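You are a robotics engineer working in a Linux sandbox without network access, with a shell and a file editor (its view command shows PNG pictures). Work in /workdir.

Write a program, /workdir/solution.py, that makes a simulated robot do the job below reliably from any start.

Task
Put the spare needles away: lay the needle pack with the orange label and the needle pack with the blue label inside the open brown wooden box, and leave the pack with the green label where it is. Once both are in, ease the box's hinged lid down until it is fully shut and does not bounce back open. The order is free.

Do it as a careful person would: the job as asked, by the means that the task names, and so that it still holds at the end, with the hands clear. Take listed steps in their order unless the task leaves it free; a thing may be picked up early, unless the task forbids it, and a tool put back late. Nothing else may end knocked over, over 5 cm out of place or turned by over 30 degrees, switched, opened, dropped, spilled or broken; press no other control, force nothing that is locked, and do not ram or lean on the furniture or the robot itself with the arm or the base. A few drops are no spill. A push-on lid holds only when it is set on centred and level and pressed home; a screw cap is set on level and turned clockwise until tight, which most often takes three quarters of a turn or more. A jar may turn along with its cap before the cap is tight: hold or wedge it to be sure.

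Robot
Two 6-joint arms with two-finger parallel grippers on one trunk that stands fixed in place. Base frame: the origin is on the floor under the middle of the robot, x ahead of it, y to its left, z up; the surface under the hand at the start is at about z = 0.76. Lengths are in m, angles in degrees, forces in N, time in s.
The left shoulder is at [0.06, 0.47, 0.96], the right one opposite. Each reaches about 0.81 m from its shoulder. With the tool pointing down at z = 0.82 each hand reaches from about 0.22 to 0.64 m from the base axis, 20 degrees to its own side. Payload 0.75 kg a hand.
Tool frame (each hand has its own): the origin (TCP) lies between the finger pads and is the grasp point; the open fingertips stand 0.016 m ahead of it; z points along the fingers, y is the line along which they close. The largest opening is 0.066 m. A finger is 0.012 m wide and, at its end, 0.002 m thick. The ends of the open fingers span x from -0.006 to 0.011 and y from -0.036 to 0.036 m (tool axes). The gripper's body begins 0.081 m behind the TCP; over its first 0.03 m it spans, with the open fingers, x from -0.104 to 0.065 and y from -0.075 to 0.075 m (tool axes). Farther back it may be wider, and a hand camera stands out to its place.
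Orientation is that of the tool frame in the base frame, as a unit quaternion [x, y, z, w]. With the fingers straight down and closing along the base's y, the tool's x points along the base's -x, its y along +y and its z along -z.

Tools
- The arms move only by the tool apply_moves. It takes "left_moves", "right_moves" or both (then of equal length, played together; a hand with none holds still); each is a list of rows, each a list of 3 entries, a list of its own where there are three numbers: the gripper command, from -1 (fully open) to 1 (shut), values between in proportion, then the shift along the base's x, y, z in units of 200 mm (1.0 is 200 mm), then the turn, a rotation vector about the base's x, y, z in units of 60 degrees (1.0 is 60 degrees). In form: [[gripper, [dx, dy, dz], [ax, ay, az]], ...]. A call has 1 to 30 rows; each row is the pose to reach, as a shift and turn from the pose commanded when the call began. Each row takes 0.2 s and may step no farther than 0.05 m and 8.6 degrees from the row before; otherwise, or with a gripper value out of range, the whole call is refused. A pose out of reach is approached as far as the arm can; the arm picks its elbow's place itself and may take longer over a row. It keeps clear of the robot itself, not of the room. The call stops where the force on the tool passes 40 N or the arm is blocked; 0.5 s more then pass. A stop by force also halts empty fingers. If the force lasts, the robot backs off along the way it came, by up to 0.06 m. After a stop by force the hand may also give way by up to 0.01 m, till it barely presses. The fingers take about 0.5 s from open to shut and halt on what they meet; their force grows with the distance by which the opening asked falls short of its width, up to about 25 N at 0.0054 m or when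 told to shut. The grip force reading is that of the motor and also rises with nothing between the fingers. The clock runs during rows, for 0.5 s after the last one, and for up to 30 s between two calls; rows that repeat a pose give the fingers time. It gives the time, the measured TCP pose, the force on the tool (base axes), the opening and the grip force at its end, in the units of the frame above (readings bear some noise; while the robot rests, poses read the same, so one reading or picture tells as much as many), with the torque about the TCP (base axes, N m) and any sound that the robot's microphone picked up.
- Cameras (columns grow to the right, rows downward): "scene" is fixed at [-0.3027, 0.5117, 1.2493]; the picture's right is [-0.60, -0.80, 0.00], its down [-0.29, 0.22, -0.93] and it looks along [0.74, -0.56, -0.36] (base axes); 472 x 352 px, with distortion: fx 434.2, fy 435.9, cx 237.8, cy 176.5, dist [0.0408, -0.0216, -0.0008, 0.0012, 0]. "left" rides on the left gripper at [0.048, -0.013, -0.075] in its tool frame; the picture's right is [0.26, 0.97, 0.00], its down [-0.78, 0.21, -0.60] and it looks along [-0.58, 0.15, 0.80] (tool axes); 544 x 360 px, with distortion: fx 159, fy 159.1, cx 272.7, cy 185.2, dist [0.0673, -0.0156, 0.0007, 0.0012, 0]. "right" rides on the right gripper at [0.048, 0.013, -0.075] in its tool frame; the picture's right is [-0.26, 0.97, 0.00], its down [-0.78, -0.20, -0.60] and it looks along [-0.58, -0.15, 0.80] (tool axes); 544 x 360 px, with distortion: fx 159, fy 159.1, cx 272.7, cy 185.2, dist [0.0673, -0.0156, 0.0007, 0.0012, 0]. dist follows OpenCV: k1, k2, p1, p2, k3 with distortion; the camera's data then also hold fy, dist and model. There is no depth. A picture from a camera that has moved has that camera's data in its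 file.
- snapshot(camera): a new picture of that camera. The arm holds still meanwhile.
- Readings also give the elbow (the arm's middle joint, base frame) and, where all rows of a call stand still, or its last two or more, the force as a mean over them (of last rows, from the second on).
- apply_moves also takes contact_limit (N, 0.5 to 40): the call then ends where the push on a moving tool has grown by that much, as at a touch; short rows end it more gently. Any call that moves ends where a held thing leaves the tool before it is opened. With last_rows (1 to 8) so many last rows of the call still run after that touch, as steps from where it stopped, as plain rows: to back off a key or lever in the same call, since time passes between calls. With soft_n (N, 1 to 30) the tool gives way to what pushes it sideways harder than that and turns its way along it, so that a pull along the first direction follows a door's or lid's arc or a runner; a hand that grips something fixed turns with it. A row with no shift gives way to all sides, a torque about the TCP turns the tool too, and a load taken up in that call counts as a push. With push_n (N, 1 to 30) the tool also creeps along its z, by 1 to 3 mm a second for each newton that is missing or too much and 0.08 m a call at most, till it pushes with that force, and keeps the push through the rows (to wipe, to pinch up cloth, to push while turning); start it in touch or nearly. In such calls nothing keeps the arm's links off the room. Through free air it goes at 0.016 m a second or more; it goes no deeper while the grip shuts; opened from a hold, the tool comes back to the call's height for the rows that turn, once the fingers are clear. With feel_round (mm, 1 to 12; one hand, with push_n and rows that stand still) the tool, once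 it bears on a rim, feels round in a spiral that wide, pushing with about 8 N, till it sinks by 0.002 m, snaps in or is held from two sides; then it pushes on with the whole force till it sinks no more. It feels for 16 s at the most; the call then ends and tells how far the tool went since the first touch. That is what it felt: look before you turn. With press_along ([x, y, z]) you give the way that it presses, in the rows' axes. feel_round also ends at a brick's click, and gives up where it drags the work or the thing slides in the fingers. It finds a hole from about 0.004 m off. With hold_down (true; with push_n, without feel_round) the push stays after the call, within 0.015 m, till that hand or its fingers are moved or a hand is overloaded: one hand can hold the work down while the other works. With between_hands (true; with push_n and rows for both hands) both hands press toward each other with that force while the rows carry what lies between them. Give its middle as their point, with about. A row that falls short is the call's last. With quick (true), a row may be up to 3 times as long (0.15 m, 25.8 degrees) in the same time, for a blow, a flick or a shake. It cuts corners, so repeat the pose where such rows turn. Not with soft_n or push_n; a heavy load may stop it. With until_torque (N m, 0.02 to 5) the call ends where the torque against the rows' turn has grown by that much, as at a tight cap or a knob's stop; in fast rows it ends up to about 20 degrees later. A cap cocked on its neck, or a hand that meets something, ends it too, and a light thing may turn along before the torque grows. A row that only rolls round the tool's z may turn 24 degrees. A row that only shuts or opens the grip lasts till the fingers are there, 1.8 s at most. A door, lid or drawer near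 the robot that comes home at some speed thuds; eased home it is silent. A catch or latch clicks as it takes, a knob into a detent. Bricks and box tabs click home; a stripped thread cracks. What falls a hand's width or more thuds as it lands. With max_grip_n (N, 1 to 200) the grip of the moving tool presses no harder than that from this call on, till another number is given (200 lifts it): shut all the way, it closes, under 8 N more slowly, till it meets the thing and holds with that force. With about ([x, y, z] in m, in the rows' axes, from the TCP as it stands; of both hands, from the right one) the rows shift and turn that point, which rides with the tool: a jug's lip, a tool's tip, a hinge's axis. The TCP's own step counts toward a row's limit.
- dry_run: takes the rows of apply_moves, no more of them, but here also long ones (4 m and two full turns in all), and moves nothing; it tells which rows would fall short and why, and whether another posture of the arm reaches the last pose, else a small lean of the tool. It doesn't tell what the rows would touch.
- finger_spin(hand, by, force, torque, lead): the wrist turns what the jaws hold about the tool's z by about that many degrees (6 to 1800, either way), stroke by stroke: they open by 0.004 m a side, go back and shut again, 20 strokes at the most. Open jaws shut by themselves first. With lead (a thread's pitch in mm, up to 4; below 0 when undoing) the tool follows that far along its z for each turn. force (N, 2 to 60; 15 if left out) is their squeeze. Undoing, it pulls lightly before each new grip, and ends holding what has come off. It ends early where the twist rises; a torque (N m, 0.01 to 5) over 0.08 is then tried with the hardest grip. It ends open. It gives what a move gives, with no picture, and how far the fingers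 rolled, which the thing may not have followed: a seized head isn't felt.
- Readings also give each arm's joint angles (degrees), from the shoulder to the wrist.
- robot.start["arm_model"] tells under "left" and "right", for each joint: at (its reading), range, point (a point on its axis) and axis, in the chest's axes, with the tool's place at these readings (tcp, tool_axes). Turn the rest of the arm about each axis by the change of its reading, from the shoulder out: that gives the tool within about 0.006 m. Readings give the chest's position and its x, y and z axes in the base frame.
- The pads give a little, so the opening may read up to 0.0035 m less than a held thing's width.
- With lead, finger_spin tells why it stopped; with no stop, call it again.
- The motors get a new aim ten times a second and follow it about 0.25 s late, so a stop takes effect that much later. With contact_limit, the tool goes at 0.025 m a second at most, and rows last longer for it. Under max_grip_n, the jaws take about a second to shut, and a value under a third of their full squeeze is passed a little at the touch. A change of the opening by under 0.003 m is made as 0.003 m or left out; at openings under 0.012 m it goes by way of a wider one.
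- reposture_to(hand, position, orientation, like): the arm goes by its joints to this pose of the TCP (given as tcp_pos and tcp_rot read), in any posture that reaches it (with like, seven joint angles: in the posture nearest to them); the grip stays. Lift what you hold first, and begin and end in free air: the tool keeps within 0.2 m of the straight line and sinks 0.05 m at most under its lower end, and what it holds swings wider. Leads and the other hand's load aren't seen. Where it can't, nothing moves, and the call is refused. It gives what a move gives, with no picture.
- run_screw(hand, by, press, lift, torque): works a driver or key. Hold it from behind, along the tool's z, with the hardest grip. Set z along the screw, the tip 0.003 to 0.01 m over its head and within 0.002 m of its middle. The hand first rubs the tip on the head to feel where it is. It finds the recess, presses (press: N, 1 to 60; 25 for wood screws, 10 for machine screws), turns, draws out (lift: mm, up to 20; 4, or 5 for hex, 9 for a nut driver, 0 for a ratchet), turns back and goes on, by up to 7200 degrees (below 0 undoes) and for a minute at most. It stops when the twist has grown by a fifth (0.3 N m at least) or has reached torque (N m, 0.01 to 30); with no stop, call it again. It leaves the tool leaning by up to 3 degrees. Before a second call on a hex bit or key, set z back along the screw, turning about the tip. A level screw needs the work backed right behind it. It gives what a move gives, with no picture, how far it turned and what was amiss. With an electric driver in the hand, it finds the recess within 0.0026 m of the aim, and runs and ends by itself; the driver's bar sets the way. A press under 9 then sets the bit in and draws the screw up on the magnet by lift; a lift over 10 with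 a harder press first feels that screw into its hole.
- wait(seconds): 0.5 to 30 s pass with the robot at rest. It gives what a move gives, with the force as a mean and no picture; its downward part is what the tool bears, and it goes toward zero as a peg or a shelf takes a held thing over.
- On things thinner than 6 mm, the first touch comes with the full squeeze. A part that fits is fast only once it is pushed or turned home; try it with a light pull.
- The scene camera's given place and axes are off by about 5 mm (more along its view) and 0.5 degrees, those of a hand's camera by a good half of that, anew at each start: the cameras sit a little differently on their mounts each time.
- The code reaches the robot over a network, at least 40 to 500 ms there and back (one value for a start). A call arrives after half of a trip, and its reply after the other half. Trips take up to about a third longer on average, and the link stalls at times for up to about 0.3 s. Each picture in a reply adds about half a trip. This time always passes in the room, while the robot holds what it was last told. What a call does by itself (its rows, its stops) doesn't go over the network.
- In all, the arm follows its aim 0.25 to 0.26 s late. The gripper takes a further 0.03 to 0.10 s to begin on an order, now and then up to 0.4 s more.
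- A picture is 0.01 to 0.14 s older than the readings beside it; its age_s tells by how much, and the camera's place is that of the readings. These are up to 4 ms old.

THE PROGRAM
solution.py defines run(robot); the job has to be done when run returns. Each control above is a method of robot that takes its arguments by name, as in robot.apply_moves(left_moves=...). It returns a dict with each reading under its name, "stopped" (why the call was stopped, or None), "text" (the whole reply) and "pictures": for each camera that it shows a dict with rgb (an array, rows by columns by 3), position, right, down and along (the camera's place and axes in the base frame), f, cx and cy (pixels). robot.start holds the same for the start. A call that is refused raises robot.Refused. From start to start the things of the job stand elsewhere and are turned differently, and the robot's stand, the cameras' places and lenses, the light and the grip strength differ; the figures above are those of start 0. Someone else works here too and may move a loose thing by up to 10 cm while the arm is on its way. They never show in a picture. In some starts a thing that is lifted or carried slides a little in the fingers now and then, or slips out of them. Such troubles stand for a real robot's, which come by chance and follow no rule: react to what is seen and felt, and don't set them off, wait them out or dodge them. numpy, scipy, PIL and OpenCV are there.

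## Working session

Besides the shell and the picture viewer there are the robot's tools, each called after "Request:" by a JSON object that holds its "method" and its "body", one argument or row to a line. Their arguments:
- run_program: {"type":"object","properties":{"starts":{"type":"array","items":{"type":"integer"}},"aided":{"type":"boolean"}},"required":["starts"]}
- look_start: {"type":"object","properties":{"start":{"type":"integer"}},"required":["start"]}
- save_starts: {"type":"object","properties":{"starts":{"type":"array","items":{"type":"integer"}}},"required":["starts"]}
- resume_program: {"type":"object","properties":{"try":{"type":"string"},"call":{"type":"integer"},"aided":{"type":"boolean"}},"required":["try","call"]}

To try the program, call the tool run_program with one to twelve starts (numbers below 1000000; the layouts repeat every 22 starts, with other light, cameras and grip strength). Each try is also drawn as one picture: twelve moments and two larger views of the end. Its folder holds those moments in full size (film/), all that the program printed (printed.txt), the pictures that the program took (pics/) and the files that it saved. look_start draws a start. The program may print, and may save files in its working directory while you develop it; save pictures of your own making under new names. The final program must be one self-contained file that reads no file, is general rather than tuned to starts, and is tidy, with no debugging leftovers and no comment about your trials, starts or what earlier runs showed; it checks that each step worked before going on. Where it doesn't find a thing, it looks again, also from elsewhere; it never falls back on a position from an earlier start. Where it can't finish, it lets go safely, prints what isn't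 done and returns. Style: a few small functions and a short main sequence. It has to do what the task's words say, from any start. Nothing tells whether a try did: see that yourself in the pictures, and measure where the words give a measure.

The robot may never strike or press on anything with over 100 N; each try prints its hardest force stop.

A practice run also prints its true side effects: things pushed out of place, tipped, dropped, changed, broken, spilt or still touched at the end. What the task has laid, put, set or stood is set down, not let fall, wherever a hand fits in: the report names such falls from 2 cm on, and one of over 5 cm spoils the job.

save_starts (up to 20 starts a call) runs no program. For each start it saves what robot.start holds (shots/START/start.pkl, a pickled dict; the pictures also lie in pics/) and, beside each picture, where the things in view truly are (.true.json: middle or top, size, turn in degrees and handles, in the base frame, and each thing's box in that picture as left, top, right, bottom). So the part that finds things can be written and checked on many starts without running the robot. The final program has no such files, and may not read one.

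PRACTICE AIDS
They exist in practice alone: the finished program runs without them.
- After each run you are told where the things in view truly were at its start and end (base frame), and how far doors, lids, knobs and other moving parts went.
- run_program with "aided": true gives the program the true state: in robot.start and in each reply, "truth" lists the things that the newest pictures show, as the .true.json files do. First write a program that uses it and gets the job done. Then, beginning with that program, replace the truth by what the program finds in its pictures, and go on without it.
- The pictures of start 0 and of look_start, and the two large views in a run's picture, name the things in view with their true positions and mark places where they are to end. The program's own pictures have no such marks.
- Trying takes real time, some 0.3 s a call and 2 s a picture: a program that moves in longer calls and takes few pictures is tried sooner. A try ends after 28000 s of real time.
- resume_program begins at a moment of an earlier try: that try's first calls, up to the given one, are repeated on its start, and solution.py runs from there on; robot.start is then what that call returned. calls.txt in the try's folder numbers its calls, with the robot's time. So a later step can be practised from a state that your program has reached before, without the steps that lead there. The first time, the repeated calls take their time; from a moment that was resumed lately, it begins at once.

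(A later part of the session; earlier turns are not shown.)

Request:
{"method": "run_program", "body": {
  "starts": [0],
  "aided": true
}}

```text
start 0: the program ran to its end; ended at 42 s after 43 calls; force stops 0; side effects: none; picture: runs/004_start0/film.png
truly, at the start (base frame, m): needle pack middle [0.317, -0.122, 0.763], turned -21.0 degrees; needle box top [0.38, 0.077, 0.766], turned 165.0 degrees; needle pack middle [0.355, 0.206, 0.763], turned 127.0 degrees; needle box lid middle [0.361, 0.009, 0.864], turned to 100.0 degrees (shut 0.0, open 100.0); needle box middle [0.38, 0.077, 0.782], turned 165.0 degrees; needle pack middle [0.385, -0.252, 0.763], turned -90.0 degrees; fabric offcut middle [0.595, 0.322, 0.761], its own corners [[0.547, 0.332, 0.761], [0.551, 0.308, 0.761], [0.643, 0.313, 0.761], [0.638, 0.338, 0.761]], 100% lying open; fabric offcut middle [0.594, 0.361, 0.761], its own corners [[0.55, 0.383, 0.761], [0.548, 0.359, 0.761], [0.638, 0.341, 0.761], [0.64, 0.365, 0.761]], 100% lying open; jersey swatch middle [0.59, 0.244, 0.76], its own corners [[0.525, 0.285, 0.76], [0.529, 0.2, 0.76], [0.654, 0.204, 0.76], [0.65, 0.288, 0.76]], 100% lying open; woven swatch middle [0.59, 0.019, 0.761], its own corners [[0.524, 0.059, 0.761], [0.53, -0.026, 0.761], [0.655, -0.02, 0.761], [0.649, 0.064, 0.761]], 100% lying open; woven swatch middle [0.595, 0.134, 0.761], its own corners [[0.536, 0.183, 0.761], [0.529, 0.099, 0.761], [0.653, 0.085, 0.761], [0.66, 0.169, 0.761]], 100% lying open; tailors chalk middle [0.702, 0.296, 0.763], turned -60.0 degrees; tailors chalk middle [0.703, 0.235, 0.763], turned -90.0 degrees; needle air button middle [0.746, -0.24, 0.983], slid to -0.0 (shut 0.0, open 0.003); striped fabric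 middle [0.667, 0.586, 0.773], its own corners [[0.543, 0.731, 0.773], [0.546, 0.457, 0.775], [0.774, 0.45, 0.773], [0.77, 0.723, 0.773]], 100% lying open; tweezers middle [0.688, 0.08, 0.764], turned -90.0 degrees
truly, at the end (base frame, m): needle pack middle [0.317, -0.122, 0.763], turned -21.0 degrees; needle box top [0.38, 0.077, 0.766], turned 165.0 degrees; needle pack middle [0.355, 0.206, 0.763], turned 127.0 degrees; needle box lid middle [0.361, 0.009, 0.864], turned to 100.0 degrees (shut 0.0, open 100.0); needle box middle [0.38, 0.077, 0.782], turned 165.0 degrees; needle pack middle [0.385, -0.252, 0.763], turned -90.0 degrees; woven swatch middle [0.59, 0.019, 0.761], its own corners [[0.524, 0.059, 0.761], [0.53, -0.026, 0.761], [0.655, -0.02, 0.761], [0.649, 0.064, 0.761]], 100% lying open; fabric offcut middle [0.594, 0.361, 0.761], its own corners [[0.55, 0.383, 0.761], [0.548, 0.359, 0.761], [0.638, 0.341, 0.761], [0.64, 0.365, 0.761]], 100% lying open; fabric offcut middle [0.595, 0.322, 0.761], its own corners [[0.547, 0.332, 0.761], [0.551, 0.308, 0.761], [0.643, 0.313, 0.761], [0.638, 0.338, 0.761]], 100% lying open; woven swatch middle [0.595, 0.134, 0.761], its own corners [[0.536, 0.183, 0.761], [0.529, 0.099, 0.761], [0.653, 0.085, 0.761], [0.66, 0.169, 0.761]], 100% lying open; jersey swatch middle [0.59, 0.244, 0.76], its own corners [[0.525, 0.285, 0.76], [0.529, 0.2, 0.76], [0.654, 0.204, 0.76], [0.65, 0.288, 0.76]], 100% lying open; tweezer leg middle [0.682, 0.088, 0.764], turned to -0.0 degrees (shut 0.0, open 5.0); tweezers middle [0.688, 0.08, 0.764], turned -90.0 degrees; tailors chalk middle [0.702, 0.296, 0.763], turned -60.0 degrees; pin dish middle [0.745, -0.028, 0.771], turned -90.0 degrees; striped fabric middle [0.667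, 0.586, 0.773], its own corners [[0.543, 0.731, 0.773], [0.546, 0.457, 0.775], [0.774, 0.45, 0.773], [0.77, 0.723, 0.773]], 100% lying open
truly, parts that move: needle box lid turns from 0 (shut) to 100 (open) degrees: 100 at the start, 100 to 100 on the way, 100 at the end; needle air button slides from 0 (shut) to 3 (open) mm: -0 at the start, -0 to -0 on the way, -0 at the end; tweezer leg turns from 0 (shut) to 5 (open) degrees: -0 at the start, -0 to -0 on the way, -0 at the end; red tension dial turns from -60 (shut) to 60 (open) degrees: -0 at the start, -0 to -0 on the way, -0 at the end; green tension dial turns from -60 (shut) to 60 (open) degrees: -0 at the start, -0 to -0 on the way, -0 at the end; yellow tension dial turns from -60 (shut) to 60 (open) degrees: -0 at the start, -0 to -0 on the way, -0 at the end; blue tension dial turns from -60 (shut) to 60 (open) degrees: -0 at the start, -0 to -0 on the way, -0 at the end; front cover turns from 0 (shut) to 90 (open) degrees: 90 at the start, 90 to 90 on the way, 90 at the end
ar posture reaches the last pose from here)
   right t 3.9 p [0.3171, -0.1395, 0.9666] rot [ 1.8  1.8 68.8] F [7.0, 11.8, -1.1] gap 0.0659 0.1 stop None []
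   right t 5.3 p [0.3167, -0.1459, 0.9021] rot [ 0.9 -1.6 69. ] F [3.2, 2.7, 5.2] gap 0.0659 0.2 stop None []
   right t 6.2 p [0.3147, -0.1452, 0.8806] rot [-0.2  0.2 69.4] F [-6.8, -11.1, 1.5] gap 0.0659 0.2 stop None []
   right t 7.4 p [0.32, -0.1382, 0.8406] rot [-0.1 -0.2 69. ] F [2.7, 3.3, 5.0] gap 0.0659 0.1 stop None []
   right t 8.3 p [0.3174, -0.1415, 0.8345] rot [-0.1 -0.1 68.9] F [4.4, 4.6, 4.7] gap 0.0659 0.0 stop None []
   right t 9.3 p [0.3174, -0.1411, 0.8142] rot [ 0.  -0.2 68.9] F [3.3, 3.1, 5.5] gap 0.0659 0.0 stop None []
   right t 10.1 p [0.3157, -0.1417, 0.8095] rot [ 0.4  0.1 69. ] F [2.5, 3.8, 5.5] gap 0.0659 0.0 stop None []
   right t 12.0 p [0.315, -0.1429, 0.8076] rot [ 0.2  0.1 69. ] F [2.6, 4.6, 5.0] gap 0.05 0.0 stop None []
   right t 13.8 p [0.3148, -0.1433, 0.8072] rot [ 0.2  0.1 69. ] F [3.3, 3.8, 3.4] gap 0.033 0.1 stop None []
   right t 15.4 p [0.3146, -0.1435, 0.807] rot [ 0.2  0.2 69. ] F [-0.9, -1.3, 4.1] gap 0.0169 0.2 stop None []
   right t 17.3 p [0.3145, -0.1438, 0.8068] rot [ 0.2  0.4 69. ] F [-1.2, 0.2, 2.1] gap 0.0 19.5 stop None []
   right t 19.7 p [0.3158, -0.1406, 0.997] rot [-0.7  2.3 69. ] F [-1.3, -2.2, -9.1] gap 0.0657 0.1 stop None []
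   right t 22.1 p [0.3551, -0.2967, 1.0314] rot [-1.5 -1.3  0.7] F [13.3, 8.3, 3.4] gap 0.0657 0.1 stop None []
   left t 24.8 p [0.3793, 0.1007, 0.9867] rot [ -0.1  -0.1 -15.1] F [-14.0, 17.3, -6.0] gap 0.0659 0.0 stop None []
   left t 26.0 p [0.3786, 0.1024, 0.9422] rot [ -0.5  -0.6 -14.9] F [3.1, -3.9, 6.2] gap 0.0659 0.1 stop None []
   left t 29.2 p [0.3818, 0.1002, 0.9787] rot [ 1.4 -0.4 74.6] F [-14.8, 17.8, -6.9] gap 0.0659 0.0 stop None []
   left t 30.5 p [0.3794, 0.105, 0.9314] rot [ 0.9 -0.1 75. ] F [11.1, -13.4, 3.1] gap 0.0659 0.0 stop None []
   left t 33.3 p [0.3799, 0.1063, 1.0055] rot [0.7 3.  0.6] F [-4.3, 4.9, -9.9] gap 0.0659 0.0 stop None []
   left t 35.9 p [0.3835, 0.3756, 1.0267] rot [-1.4  0.2 -0.2] F [16.1, -4.5, 3.8] gap 0.0659 0.0 stop None []
   right t 38.6 p [0.3532, -0.0707, 1.0239] rot [ 1.2  0.2 74. ] F [-14.2, -19.8, -10.1] gap 0.0657 0.1 stop None []
   right t 40.1 p [0.3543, -0.0418, 0.9575] rot [ 0.4 -0.2 75.5] F [4.0, 5.4, 6.1] gap 0.0657 0.0 stop None []
   right t 41.7 p [0.3521, -0.0638, 0.9126] rot [ 18.4 -23.5  73.7] F [11.2, 14.5, -1.8] gap 0.0657 0.0 stop None []
```

```bash
cd /workdir; ls runs/004_start0 runs/004_start0/*/; head -c 7000 runs/004_start0/printed.txt; head -20 runs/004_start0/calls.txt
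```

```text
runs/004_start0:
calls.txt
film
film.png
log.pkl
pics
printed.txt
solution.py

runs/004_start0/film/:
00_0s.png
01_5s.png
02_10s.png
03_15s.png
04_18s.png
05_25s.png
06_25s.png
07_30s.png
08_36s.png
09_42s.png
10_42s.png
11_42s.png

runs/004_start0/pics/:
000_left.json
000_left.png
000_right.json
000_right.png
000_scene.json
000_scene.png
002_right.json
002_right.png
006_right.json
006_right.png
010_right.json
010_right.png
013_right.json
013_right.png
016_right.json
016_right.png
019_right.json
019_right.png
021_right.json
021_right.png
024_right.json
024_right.png
026_right.json
026_right.png
027_scene.json
027_scene.png
032_left.json
032_left.png
034_left.json
034_left.png
036_left.json
036_left.png
039_left.json
039_left.png
044_right.json
044_right.png
046_right.json
046_right.png
049_right.json
049_right.png
050_scene.json
050_scene.png
dict_keys(['stopped', 'text', 'time_s', 'left_tcp_pos', 'left_tcp_rot', 'left_wrist_force', 'left_ft_torque', 'left_finger_gap', 'left_gripper_force', 'left_joint angles', 'left_elbow', 'right_tcp_pos', 'right_tcp_rot', 'right_wrist_force', 'right_ft_torque', 'right_finger_gap', 'right_gripper_force', 'right_joint angles', 'right_elbow', 'chest position', 'chest axes', 'truth', 'pictures', 'arm_model']) ['Refused', 'start']
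[{'name': 'needle pack', 'centre': [0.317, -0.122, 0.763], 'size': [0.036, 0.056, 0.006], 'yaw': -21.0, 'tilt': 0, 'foot_top_z': [0.76, 0.766]}, {'name': 'needle box', 'top': [0.38, 0.077, 0.766], 'size': [0.16, 0.09], 'yaw': 165.0}, {'name': 'needle pack', 'centre': [0.355, 0.206, 0.763], 'size': [0.036, 0.056, 0.006], 'yaw': 127.0, 'tilt': 0, 'foot_top_z': [0.76, 0.766]}, {'name': 'needle box lid', 'centre': [0.361, 0.009, 0.864], 'handles': [[0.355, -0.014, 0.901]], 'moves': 'turns', 'axis': [0.96, -0.26, 0.0], 'pivot': [0.365, 0.023, 0.805], 'now': 100.0, 'shut_open': [0.0, 100.0]}, {'name
   right t 1.0 p [0.3173, -0.1221, 0.9603] rot [-0.8  0.8  0. ] F [11.7, 16.3, 1.5] gap 0.0659 0.0 stop None []
time_s: 1.0
left_tcp_pos: [0.4361, 0.3345, 1.0409]
left_tcp_rot: [0.0, 1.0, 0.002, -0.006]
left_wrist_force: [1.7, -0.1, 1.4]
left_ft_torque: [-0.06, 0.05, -0.03]
left_finger_gap: 0.0659
left_gripper_force: 0.0
left_joint angles: [19.8, 8.4, 0.0, 83.1, 0.0, 89.4, 19.7]
left_elbow: [0.157, 0.4349, 1.248]
right_tcp_pos: [0.3173, -0.1221, 0.9603]
right_tcp_rot: [0.0, 1.0, -0.007, -0.007]
right_wrist_force: [11.7, 16.3, 1.5]
right_ft_torque: [-0.19, 0.08, 0.02]
right_finger_gap: 0.0659
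right_gripper_force: 0.0
right_joint angles: [53.4, 17.0, 0.0, 86.3, 0.2, 77.8, 53.4]
right_elbow: [0.146, -0.354, 1.2289]
right joints allow a turn about the tool's z of: [120.0, -220.0]
chest position: [-0.0001, -0.0, 0.9599]
chest axes: [[1.0, 0.0, 0.0], [0.0, 1.0, 0.0], [0.0, 0.0, 1.0]]
dict_keys(['stopped', 'text', 'time_s', 'left_tcp_pos', 'left_tcp_rot', 'left_wrist_force', 'left_ft_torque', 'left_finger_gap', 'left_gripper_force', 'left_joint angles', 'left_elbow', 'right_tcp_pos', 'right_tcp_rot', 'right_wrist_force', 'right_ft_torque', 'right_finger_gap', 'right_gripper_force', 'right_joint angles', 'right_elbow', "right joints allow a turn about the tool's z of", 'chest position', 'chest axes', 'truth', 'pictures'])
taken
dict_keys(['stopped', 'text', 'taken', 'truth', 'pictures'])
every row is in reach
right hand would fall short: row 1 (row 1: the arm is stretched; short by 0.291 m and 38.0 degrees; no clear posture reaches the last pose from here)
   right t 3.9 p [0.3171, -0.1395, 0.9666] rot [ 1.8  1.8 68.8] F [7.0, 11.8, -1.1] gap 0.0659 0.1 stop None []
   right t 5.3 p [0.3167, -0.1459, 0.9021] rot [ 0.9 -1.6 69. ] F [3.2, 2.7, 5.2] gap 0.0659 0.2 stop None []
   right t 6.2 p [0.3147, -0.1452, 0.8806] rot [-0.2  0.2 69.4] F [-6.8, -11.1, 1.5] gap 0.0659 0.2 stop None []
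   right t 7.4 p [0.32, -0.1382, 0.8406] rot [-0.1 -0.2 69. ] F [2.7, 3.3, 5.0] gap 0.0659 0.1 stop None []
   right t 8.3 p [0.3174, -0.1415, 0.8345] rot [-0.1 -0.1 68.9] F [4.4, 4.6, 4.7] gap 0.0659 0.0 stop None []
   right t 9.3 p [0.3174, -0.1411, 0.8142] rot [ 0.  -0.2 68.9] F [3.3, 3.1, 5.5] gap 0.0659 0.0 stop None []
   right t 10.1 p [0.3157, -0.1417, 0.8095] rot [ 0.4  0.1 69. ] F [2.5, 3.8, 5.5] gap 0.0659 0.0 stop None []
   right t 12.0 p [0.315, -0.1429, 0.8076] rot [ 0.2  0.1 69. ] F [2.6, 4.6, 5.0] gap 0.05 0.0 stop None []
   right t 13.8 p [0.3148, -0.1433, 0.8072] rot [ 0.2  0.1 69. ] F [3.3, 3.8, 3.4] gap 0.033 0.1 stop None []
   right t 15.4 p [0.3146, -0.1435, 0.807] rot [ 0.2  0.2 69. ] F [-0.9, -1.3, 4.1] gap 0.0169 0.2 stop None []
   right t 17.3 p [0.3145, -0.1438, 0.8068] rot [ 0.2  0.4 69. ] F [-1.2, 0.2, 2.1] gap 0.0 19.5 stop None []
   right t 19.7 p [0.3158, -0.1406, 0.997] rot [-0.7  2.3 69. ] F [-1.3, -2.2, -9.1] gap 0.0657 0.1 stop None []
   right t 22.1 p [0.3551, -0.2967, 1.0314] rot [-1.5 -1.3  0.7] F [13.3, 8.3, 3.4] gap 0.0657 0.1 stop None []
   left t 24.8 p [0.3793, 0.1007, 0.9867] rot [ -0.1  -0.1 -15.1] F [-14.0, 17.3, -6.0] gap 0.0659 0.0 stop None []
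   left t 26.0 p [0.3786, 0.1024, 0.9422] rot [ -0.5  -0.6 -14.9] F [3.1, -3.9, 6.2] gap 0.0659 0.1 stop None []
   left t 29.2 p [0.3818, 0.1002, 0.9787] rot [ 1.4 -0.4 74.6] F [-14.8, 17.8, -6.9] gap 0.0659 0.0 stop None []
   left t 30.5 p [0.3794, 0.105, 0.9314] rot [ 0.9 -0.1 75. ] F [11.1, -13.4, 3.1] gap 0.0659 0.0 stop None []
   left t 33.3 p [0.3799, 0.1063, 1.0055] rot [0.7 3.  0.6] F [-4.3, 4.9, -9.9] gap 0.0659 0.0 stop None []
   left t 35.9 p [0.3835, 0.3756, 1.0267] rot [-1.4  0.2 -0.2] F [16.1, -4.5, 3.8] gap 0.0659 0.0 stop None []
   right t 38.6 p [0.3532, -0.0707, 1.0239] rot [ 1.2  0.2 74. ] F [-14.2, -19.8, -10.1] gap 0.0657 0.1 stop None []
   right t 40.1 p [0.3543, -0.0418, 0.9575] rot [ 0.4 -0.2 75.5] F [4.0, 5.4, 6.1] gap 0.0657 0.0 stop None []
   right t 41.7 p [0.3521, -0.0638, 0.9126] rot [ 18.4 -23.5  73.7] F [11.2, 14.5, -1.8] gap 0.0657 0.0 stop None []
1 1.0 s apply_moves
2 1.1 s snapshot
3 1.3 s dry_run
4 1.4 s dry_run
5 3.9 s apply_moves
6 4.0 s snapshot
7 5.3 s apply_moves
8 6.2 s apply_moves
9 6.3 s snapshot
10 7.4 s apply_moves
11 8.3 s apply_moves
12 8.4 s snapshot
13 9.3 s apply_moves
14 10.1 s apply_moves
15 10.3 s snapshot
16 12.0 s apply_moves
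17 12.1 s snapshot
18 13.8 s apply_moves
19 13.9 s snapshot
20 15.4 s apply_moves
```

View /workdir/runs/004_start0/film.png

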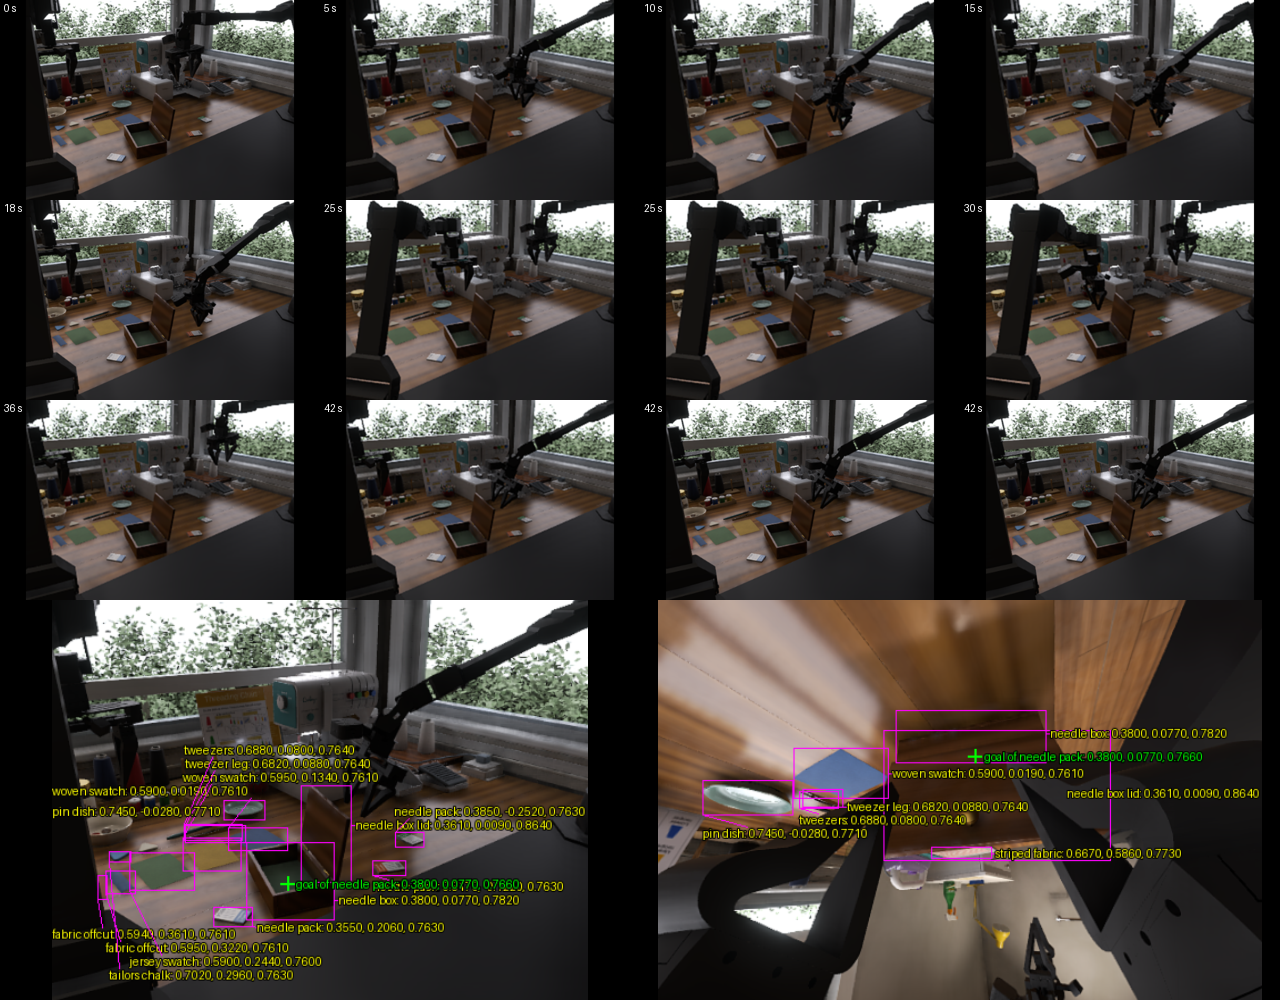

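```bash
cd /workdir; cat > dev/mpics.py <<'E'
import sys,glob,cv2,numpy as np,os
run=sys.argv[1]; out=sys.argv[2]; pat=sys.argv[3:] 
fs=sorted(glob.glob(f'{run}/pics/*.png'))
cols=3; sc=1
sel=[]
for p in pat:
    if p.startswith('c='): cols=int(p[2:])
    elif p.startswith('s='): sc=float(p[2:])
    elif ':' in p: a,b=p.split(':'); sel+= fs[int(a):int(b)]
    else: sel+=[f for f in fs if p in os.path.basename(f)]
sel=sel or fs
ims=[]
for f in sel:
    im=cv2.imread(f); c=np.zeros((360,544,3),np.uint8); h,w=min(360,im.shape[0]),min(544,im.shape[1]); c[:h,:w]=im[:h,:w]
    c=cv2.resize(c,None,fx=sc,fy=sc,interpolation=cv2.INTER_CUBIC)
    cv2.putText(c,os.path.basename(f)[:-4],(5,20),0,0.6,(0,255,255),2); ims.append(c)
while len(ims)%cols: ims.append(ims[0]*0)
cv2.imwrite(out,np.vstack([np.hstack(ims[i:i+cols]) for i in range(0,len(ims),cols)]))
E
python3 dev/mpics.py runs/004_start0 dev/a.png 3:12; python3 dev/mpics.py runs/004_start0 dev/b.png 13:21 c=2 s=1.6
```

```text
(no output)
```

View /workdir/dev/a.png

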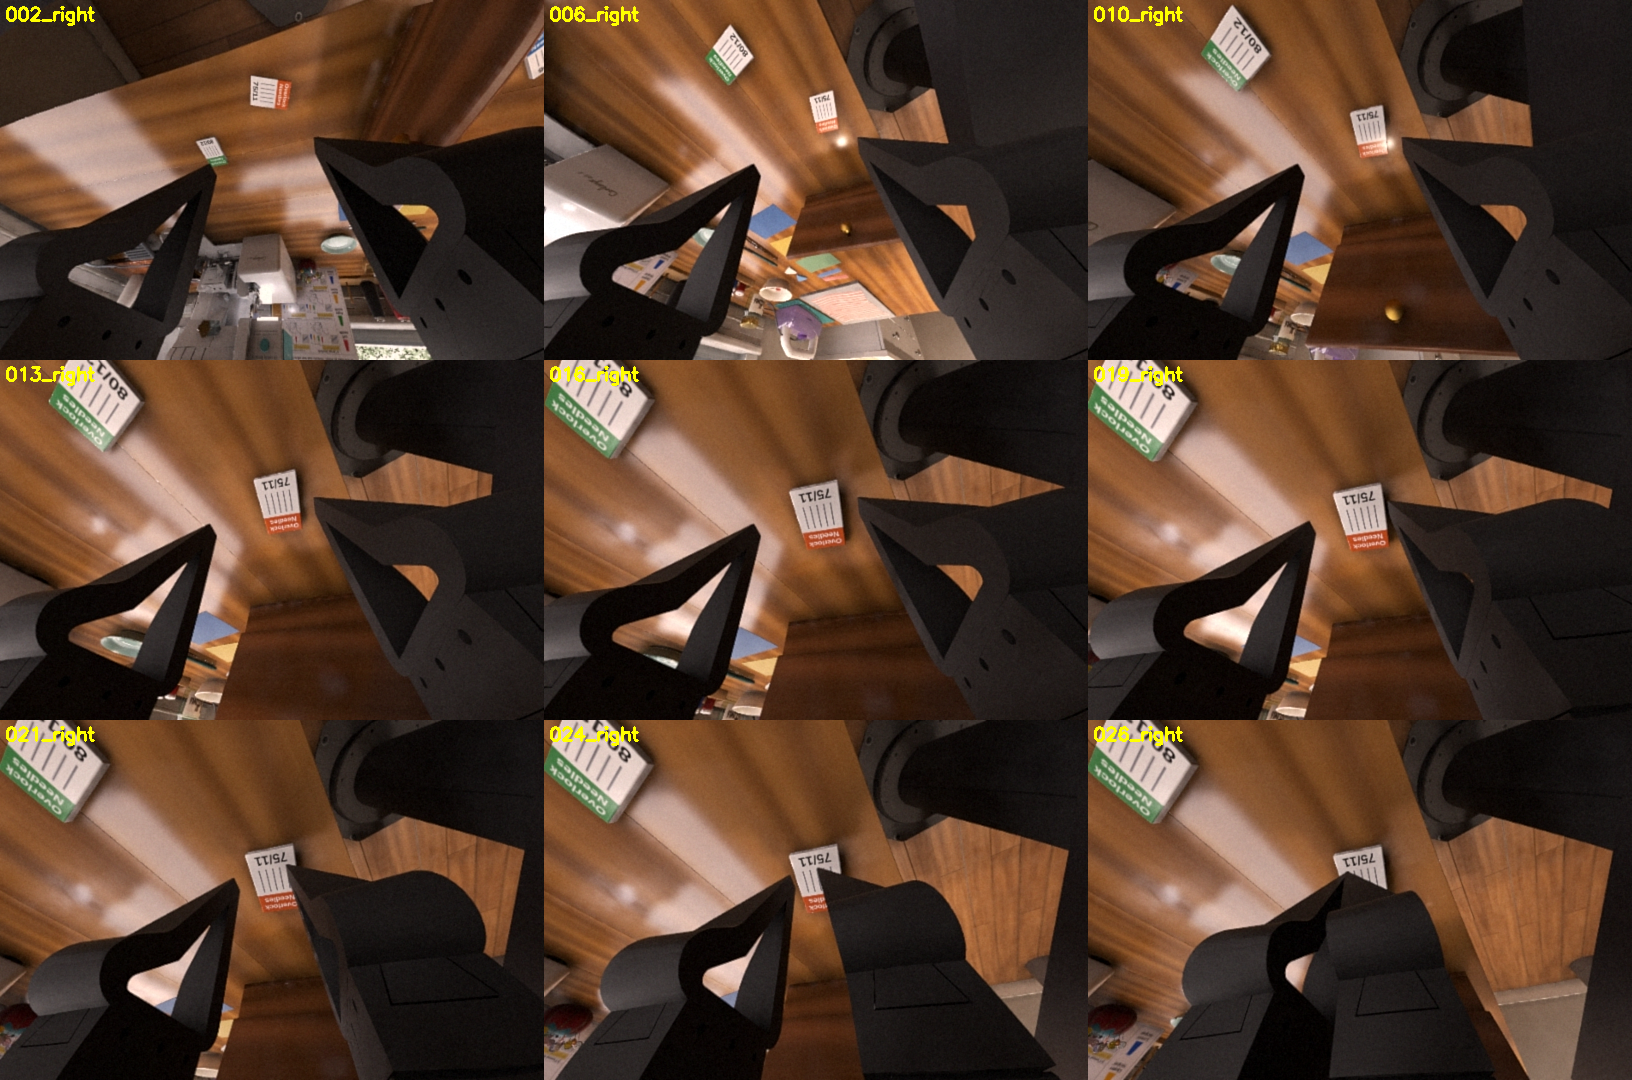

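View /workdir/dev/b.png

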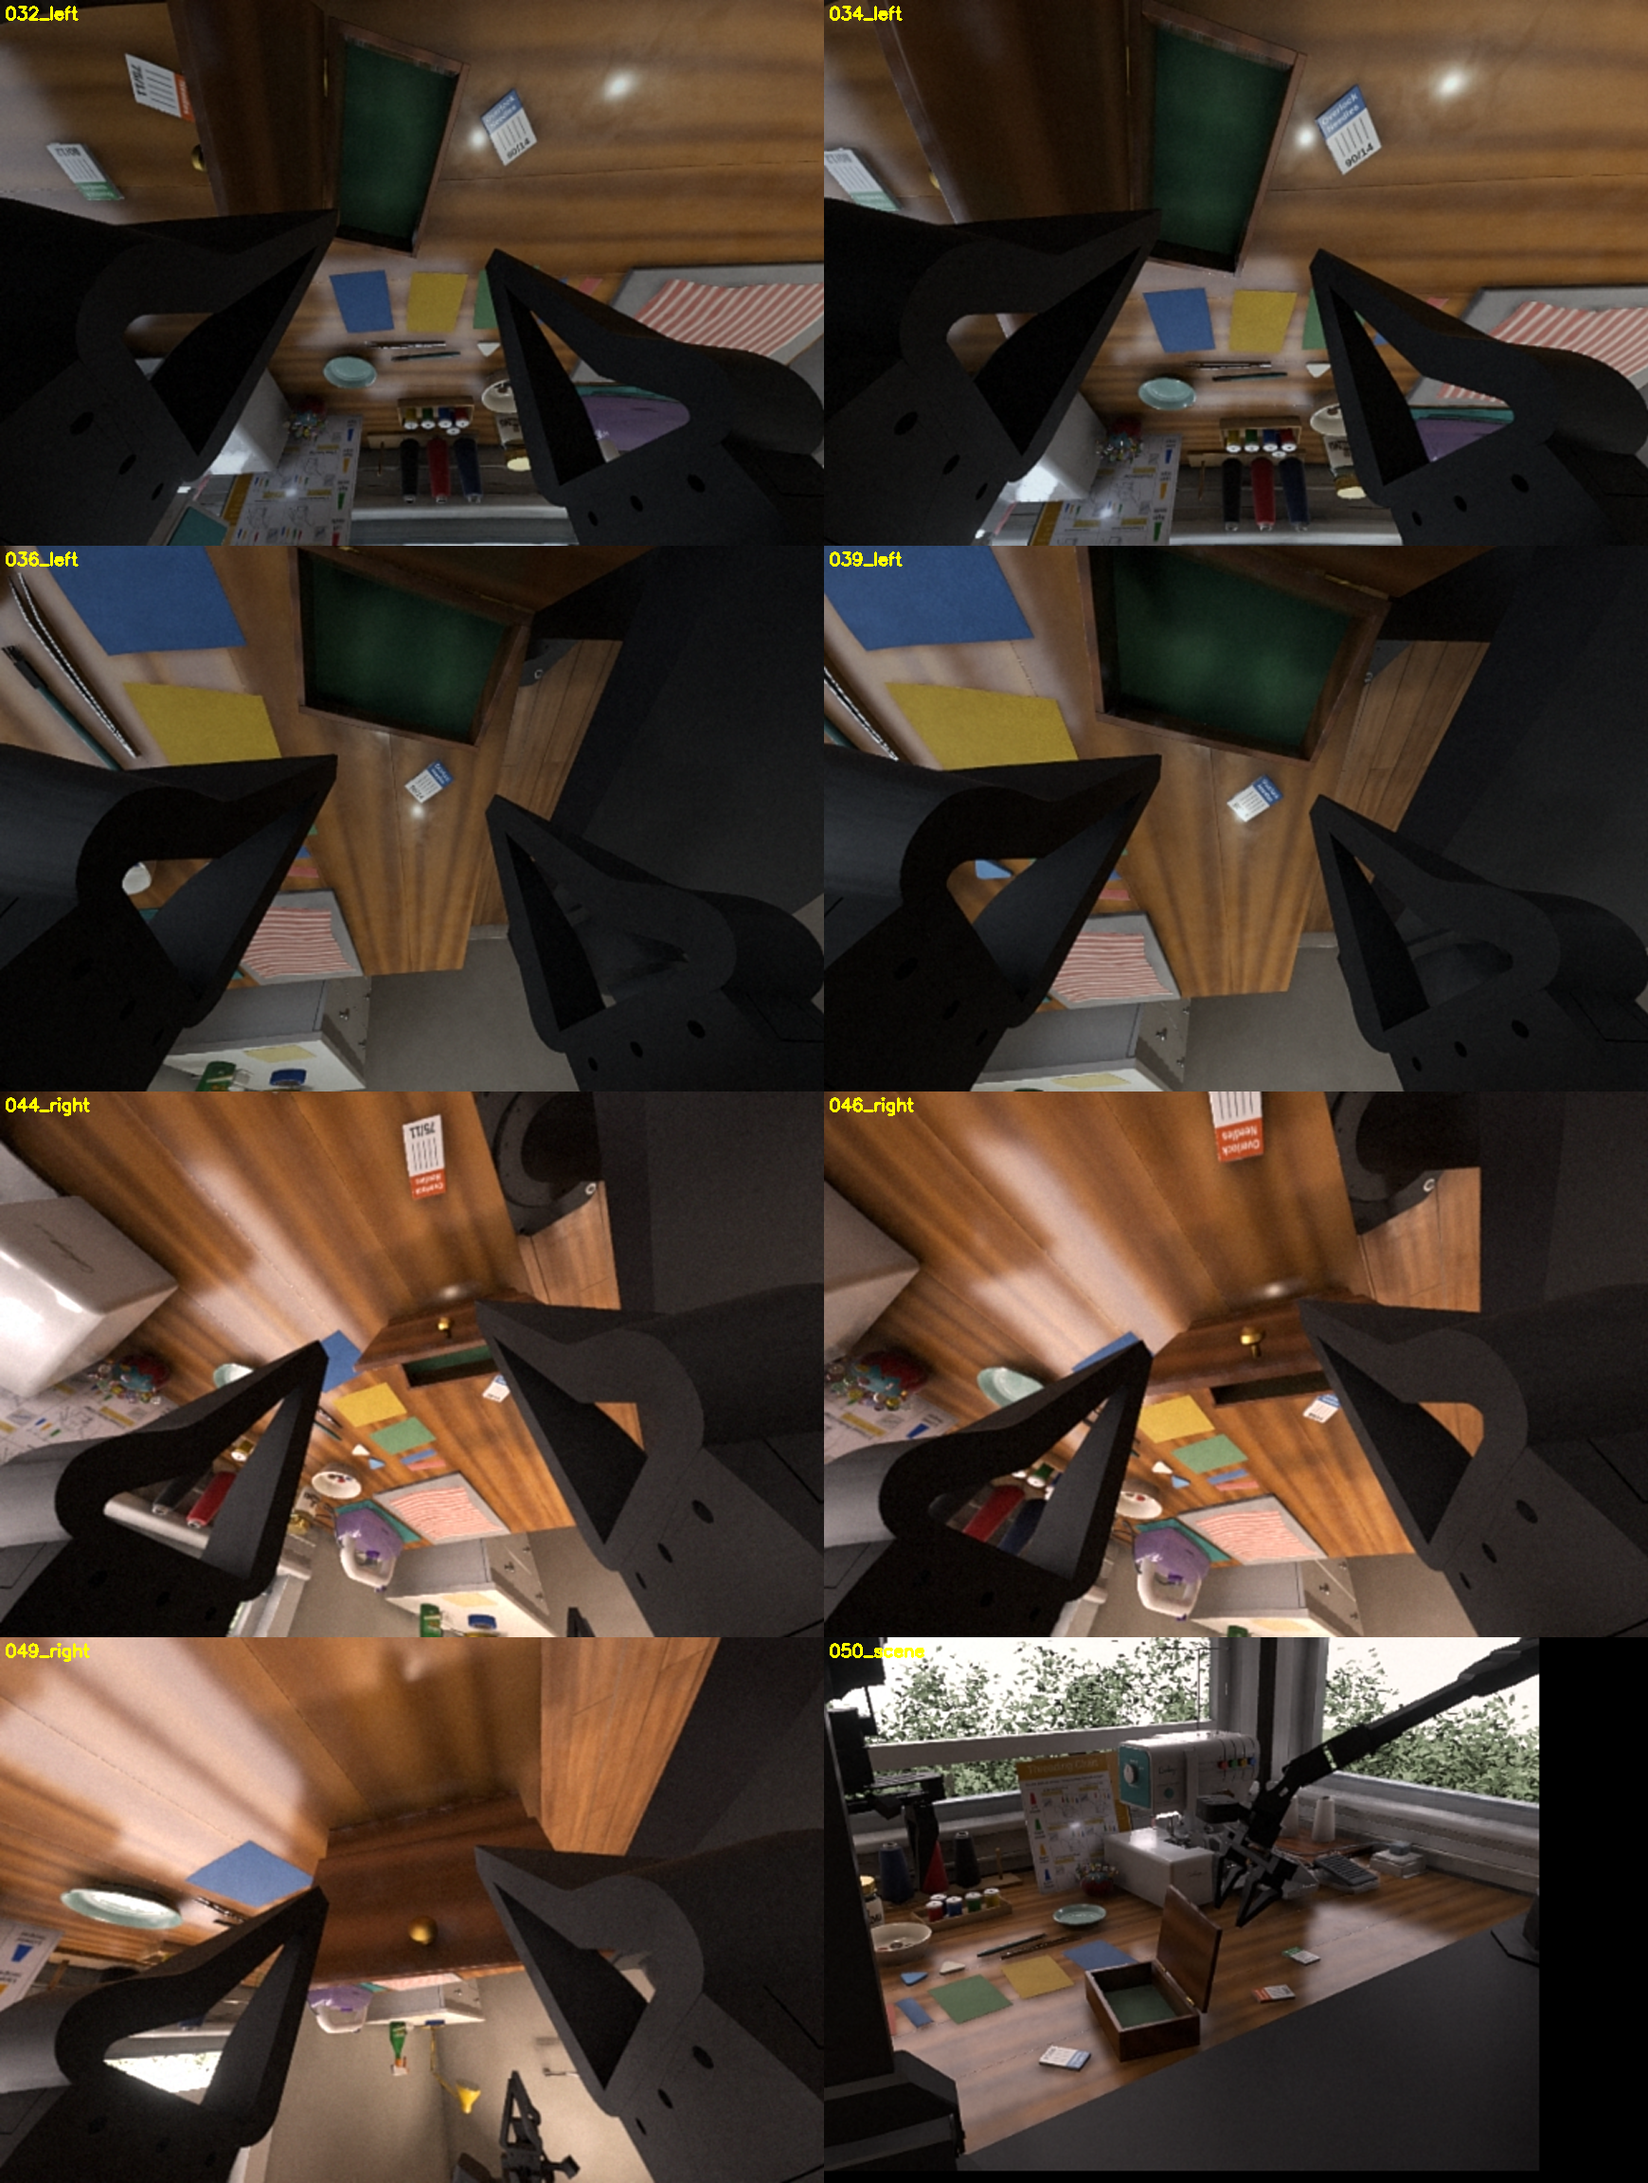

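```bash
cd /workdir; cat > dev/geo.py <<'E'
import numpy as np, cv2, pickle, json
from scipy.spatial.transform import Rotation as Rot
from scipy.optimize import least_squares
def rz(a): return Rot.from_euler('z', a, degrees=True).as_matrix()
def rv(v): return Rot.from_rotvec(v, degrees=True).as_matrix()
class Cam:
    def __init__(s,p):
        s.rgb=p['rgb']; s.pos=np.array(p['position'],float)
        s.R=Rot.from_matrix(np.array([p['right'],p['down'],p['along']],float).T).as_matrix()
        s.f=np.array([p['f'],p.get('fy',p['f'])]); s.c=np.array([p['cx'],p['cy']]); s.dist=np.array(p['dist'],float)
    def proj(s,P,pos=None,R=None):
        pos=s.pos if pos is None else pos; R=s.R if R is None else R
        q=(np.asarray(P)-pos)@R
        z=np.maximum(q[...,2],1e-3); x=q[...,0]/z; y=q[...,1]/z
        k1,k2,p1,p2,k3=s.dist; r2=x*x+y*y; rr=np.minimum(r2,4.5)
        g=1+k1*rr+k2*rr*rr
        return np.stack([x*g+2*p1*x*y+p2*(r2+2*x*x), y*g+p1*(r2+2*y*y)+2*p2*x*y],-1)*s.f+s.c
def rect(hx,hy,z): return np.array([[hx,hy,z],[-hx,hy,z],[-hx,-hy,z],[hx,-hy,z]])
def loop(r): return [(r[i],r[(i+1)%4]) for i in range(4)]
def lidpt(x,u,n,ang=100):
    a=np.radians(ang); return np.array([x,0.056-u*np.cos(a)+n*np.sin(a),0.045+u*np.sin(a)+n*np.cos(a)])
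def box_edges():
    E=loop(rect(.09,.055,.045))+loop(rect(.08,.045,.045))+loop(rect(.08,.045,.006))+loop(rect(.09,.055,0))
    for n in (0,0.008):
        E+=loop([lidpt(.09,0.001,n),lidpt(-.09,0.001,n),lidpt(-.09,.12,n),lidpt(.09,.12,n)])
    E+=[(lidpt(0,.1013,0.008),lidpt(0,.1013,.0217))]
    return E
def pack_edges(): return loop(rect(.018,.028,.006))+[(np.array([-.018,.01,.006]),np.array([.018,.01,.006]))]
def world_edges(truth):
    out=[]
    for t in truth:
        if t['name']=='needle pack': E=pack_edges()
        elif t['name']=='needle box' and 'centre' in t: E=box_edges()
        elif 'own_corners' in t and 'swatch' in t['name']:
            out+=loop(np.array(t['own_corners'])); continue
        else: continue
        c=np.array(t['centre'],float); c[2]=0.76; R=rz(t['yaw'])
        out+=[(R@a+c,R@b+c) for a,b in E]
    return out
def draw(cam,edges,sc=2,pos=None,R=None,im=None,col=(0,255,255),gam=0.7):
    if im is None: im=cv2.resize((255*(cam.rgb[:,:,::-1]/255.)**gam).astype(np.uint8),None,fx=sc,fy=sc,interpolation=cv2.INTER_CUBIC)
    for a,b in edges:
        P=np.linspace(a,b,12)
        if (((P-cam.pos)@cam.R)[:,2]<0.01).any(): continue
        uv=(cam.proj(P,pos,R)+0.5)*sc-0.5
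        if np.abs(uv).max()>1e4: continue
        cv2.polylines(im,[np.int32(uv*16)],False,col,1,cv2.LINE_AA,4)
    return im
def grid(ims,cols):
    h=max(i.shape[0] for i in ims); w=max(i.shape[1] for i in ims)
    ims=[cv2.copyMakeBorder(i,0,h-i.shape[0],0,w-i.shape[1],0) for i in ims]
    while len(ims)%cols: ims.append(ims[0]*0)
    return np.vstack([np.hstack(ims[i:i+cols]) for i in range(0,len(ims),cols)])
def truth_of(s):
    th={}
    for c in ['scene','left','right']:
        for t in json.load(open(f'/workdir/shots/{s}/pics/000_{c}.true.json'))['things']:
            th.setdefault((t['name'],tuple(t.get('centre',t.get('top')))),t)
    return list(th.values())
E
cat > dev/ov.py <<'E'
from geo import *
L=pickle.load(open('runs/004_start0/log.pkl','rb'))
E=world_edges(truth_of(0))
ims=[]
for i in (0,1,4,10,12,15):
    tag,c,r=L[i]; cam=Cam(r['pictures'][c]); ims.append(draw(cam,E,1.7))
cv2.imwrite('dev/a.png',grid(ims,2))
E
PYTHONPATH=dev python3 dev/ov.py
```

```text
Traceback (most recent call last):
  File "/workdir/dev/ov.py", line 1, in <module>
    from geo import *
  File "/workdir/dev/geo.py", line 1, in <module>
    import numpy as np, cv2, pickle, json
ModuleNotFoundError: No module named 'cv2'
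```

View /workdir/dev/a.png

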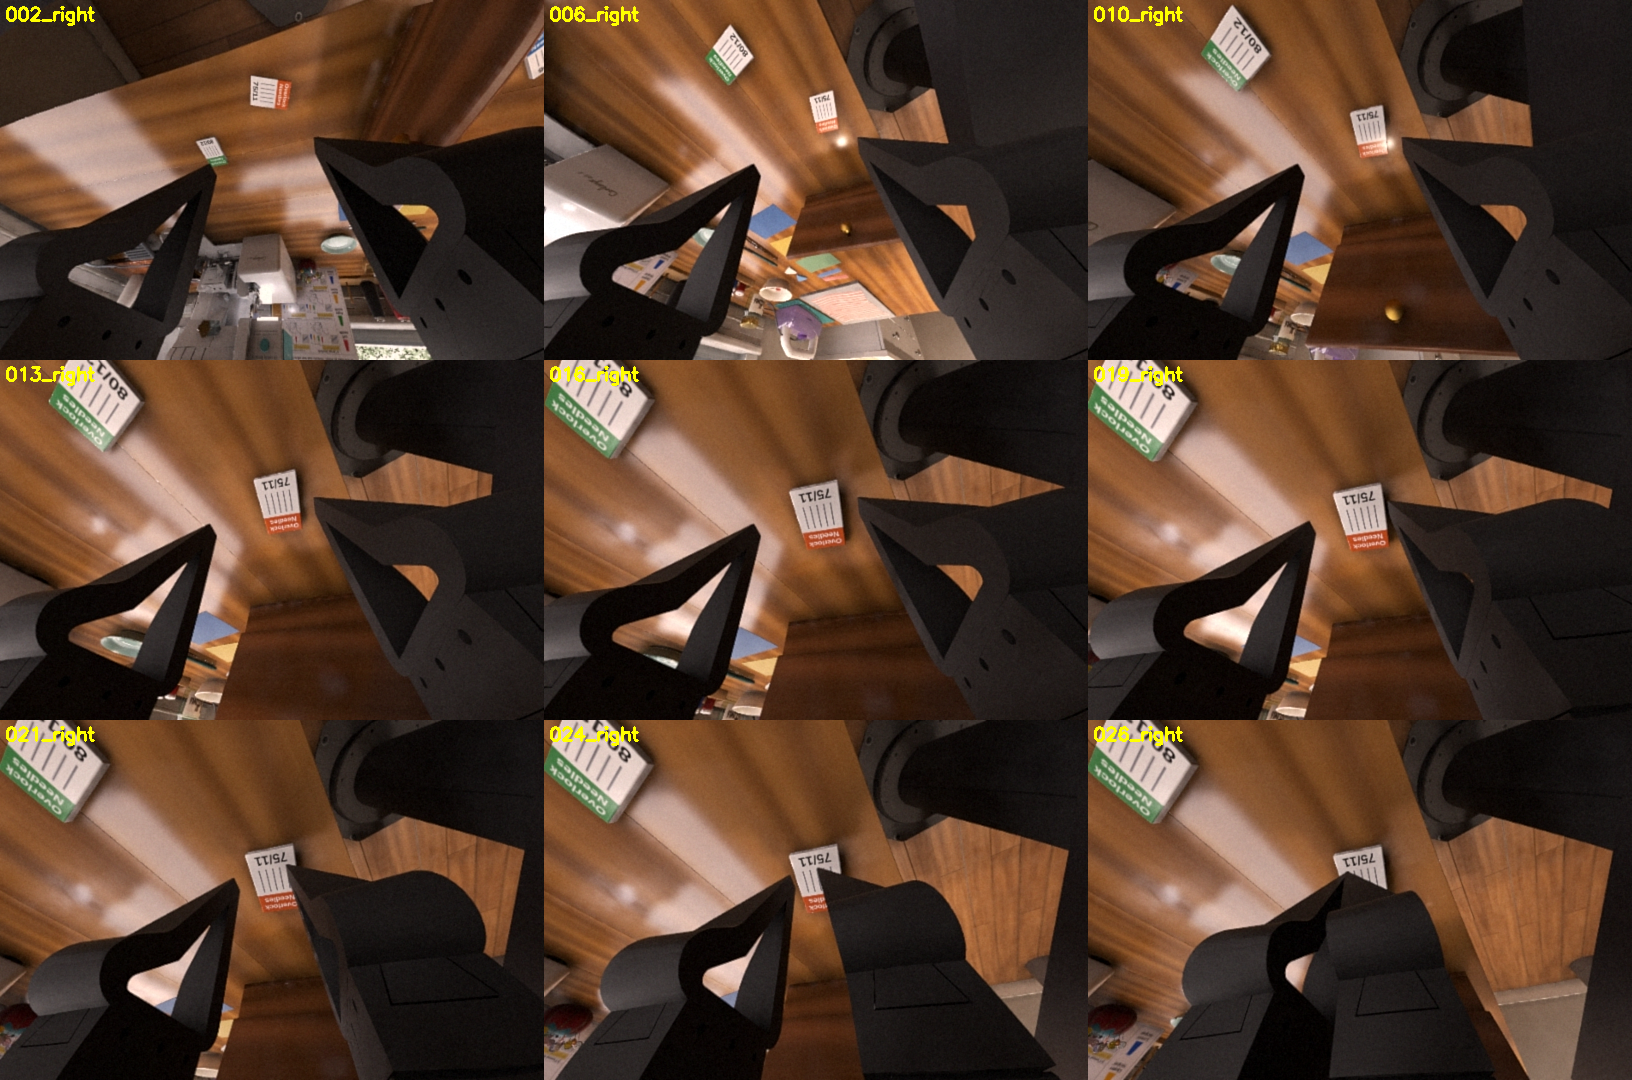

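```bash
cd /workdir; python3 dev/ov.py; python3 -c "import cv2,scipy,numpy; print(cv2.__version__,scipy.__version__,numpy.__version__)"
```

```text
4.12.0 1.16.1 2.3.5
```

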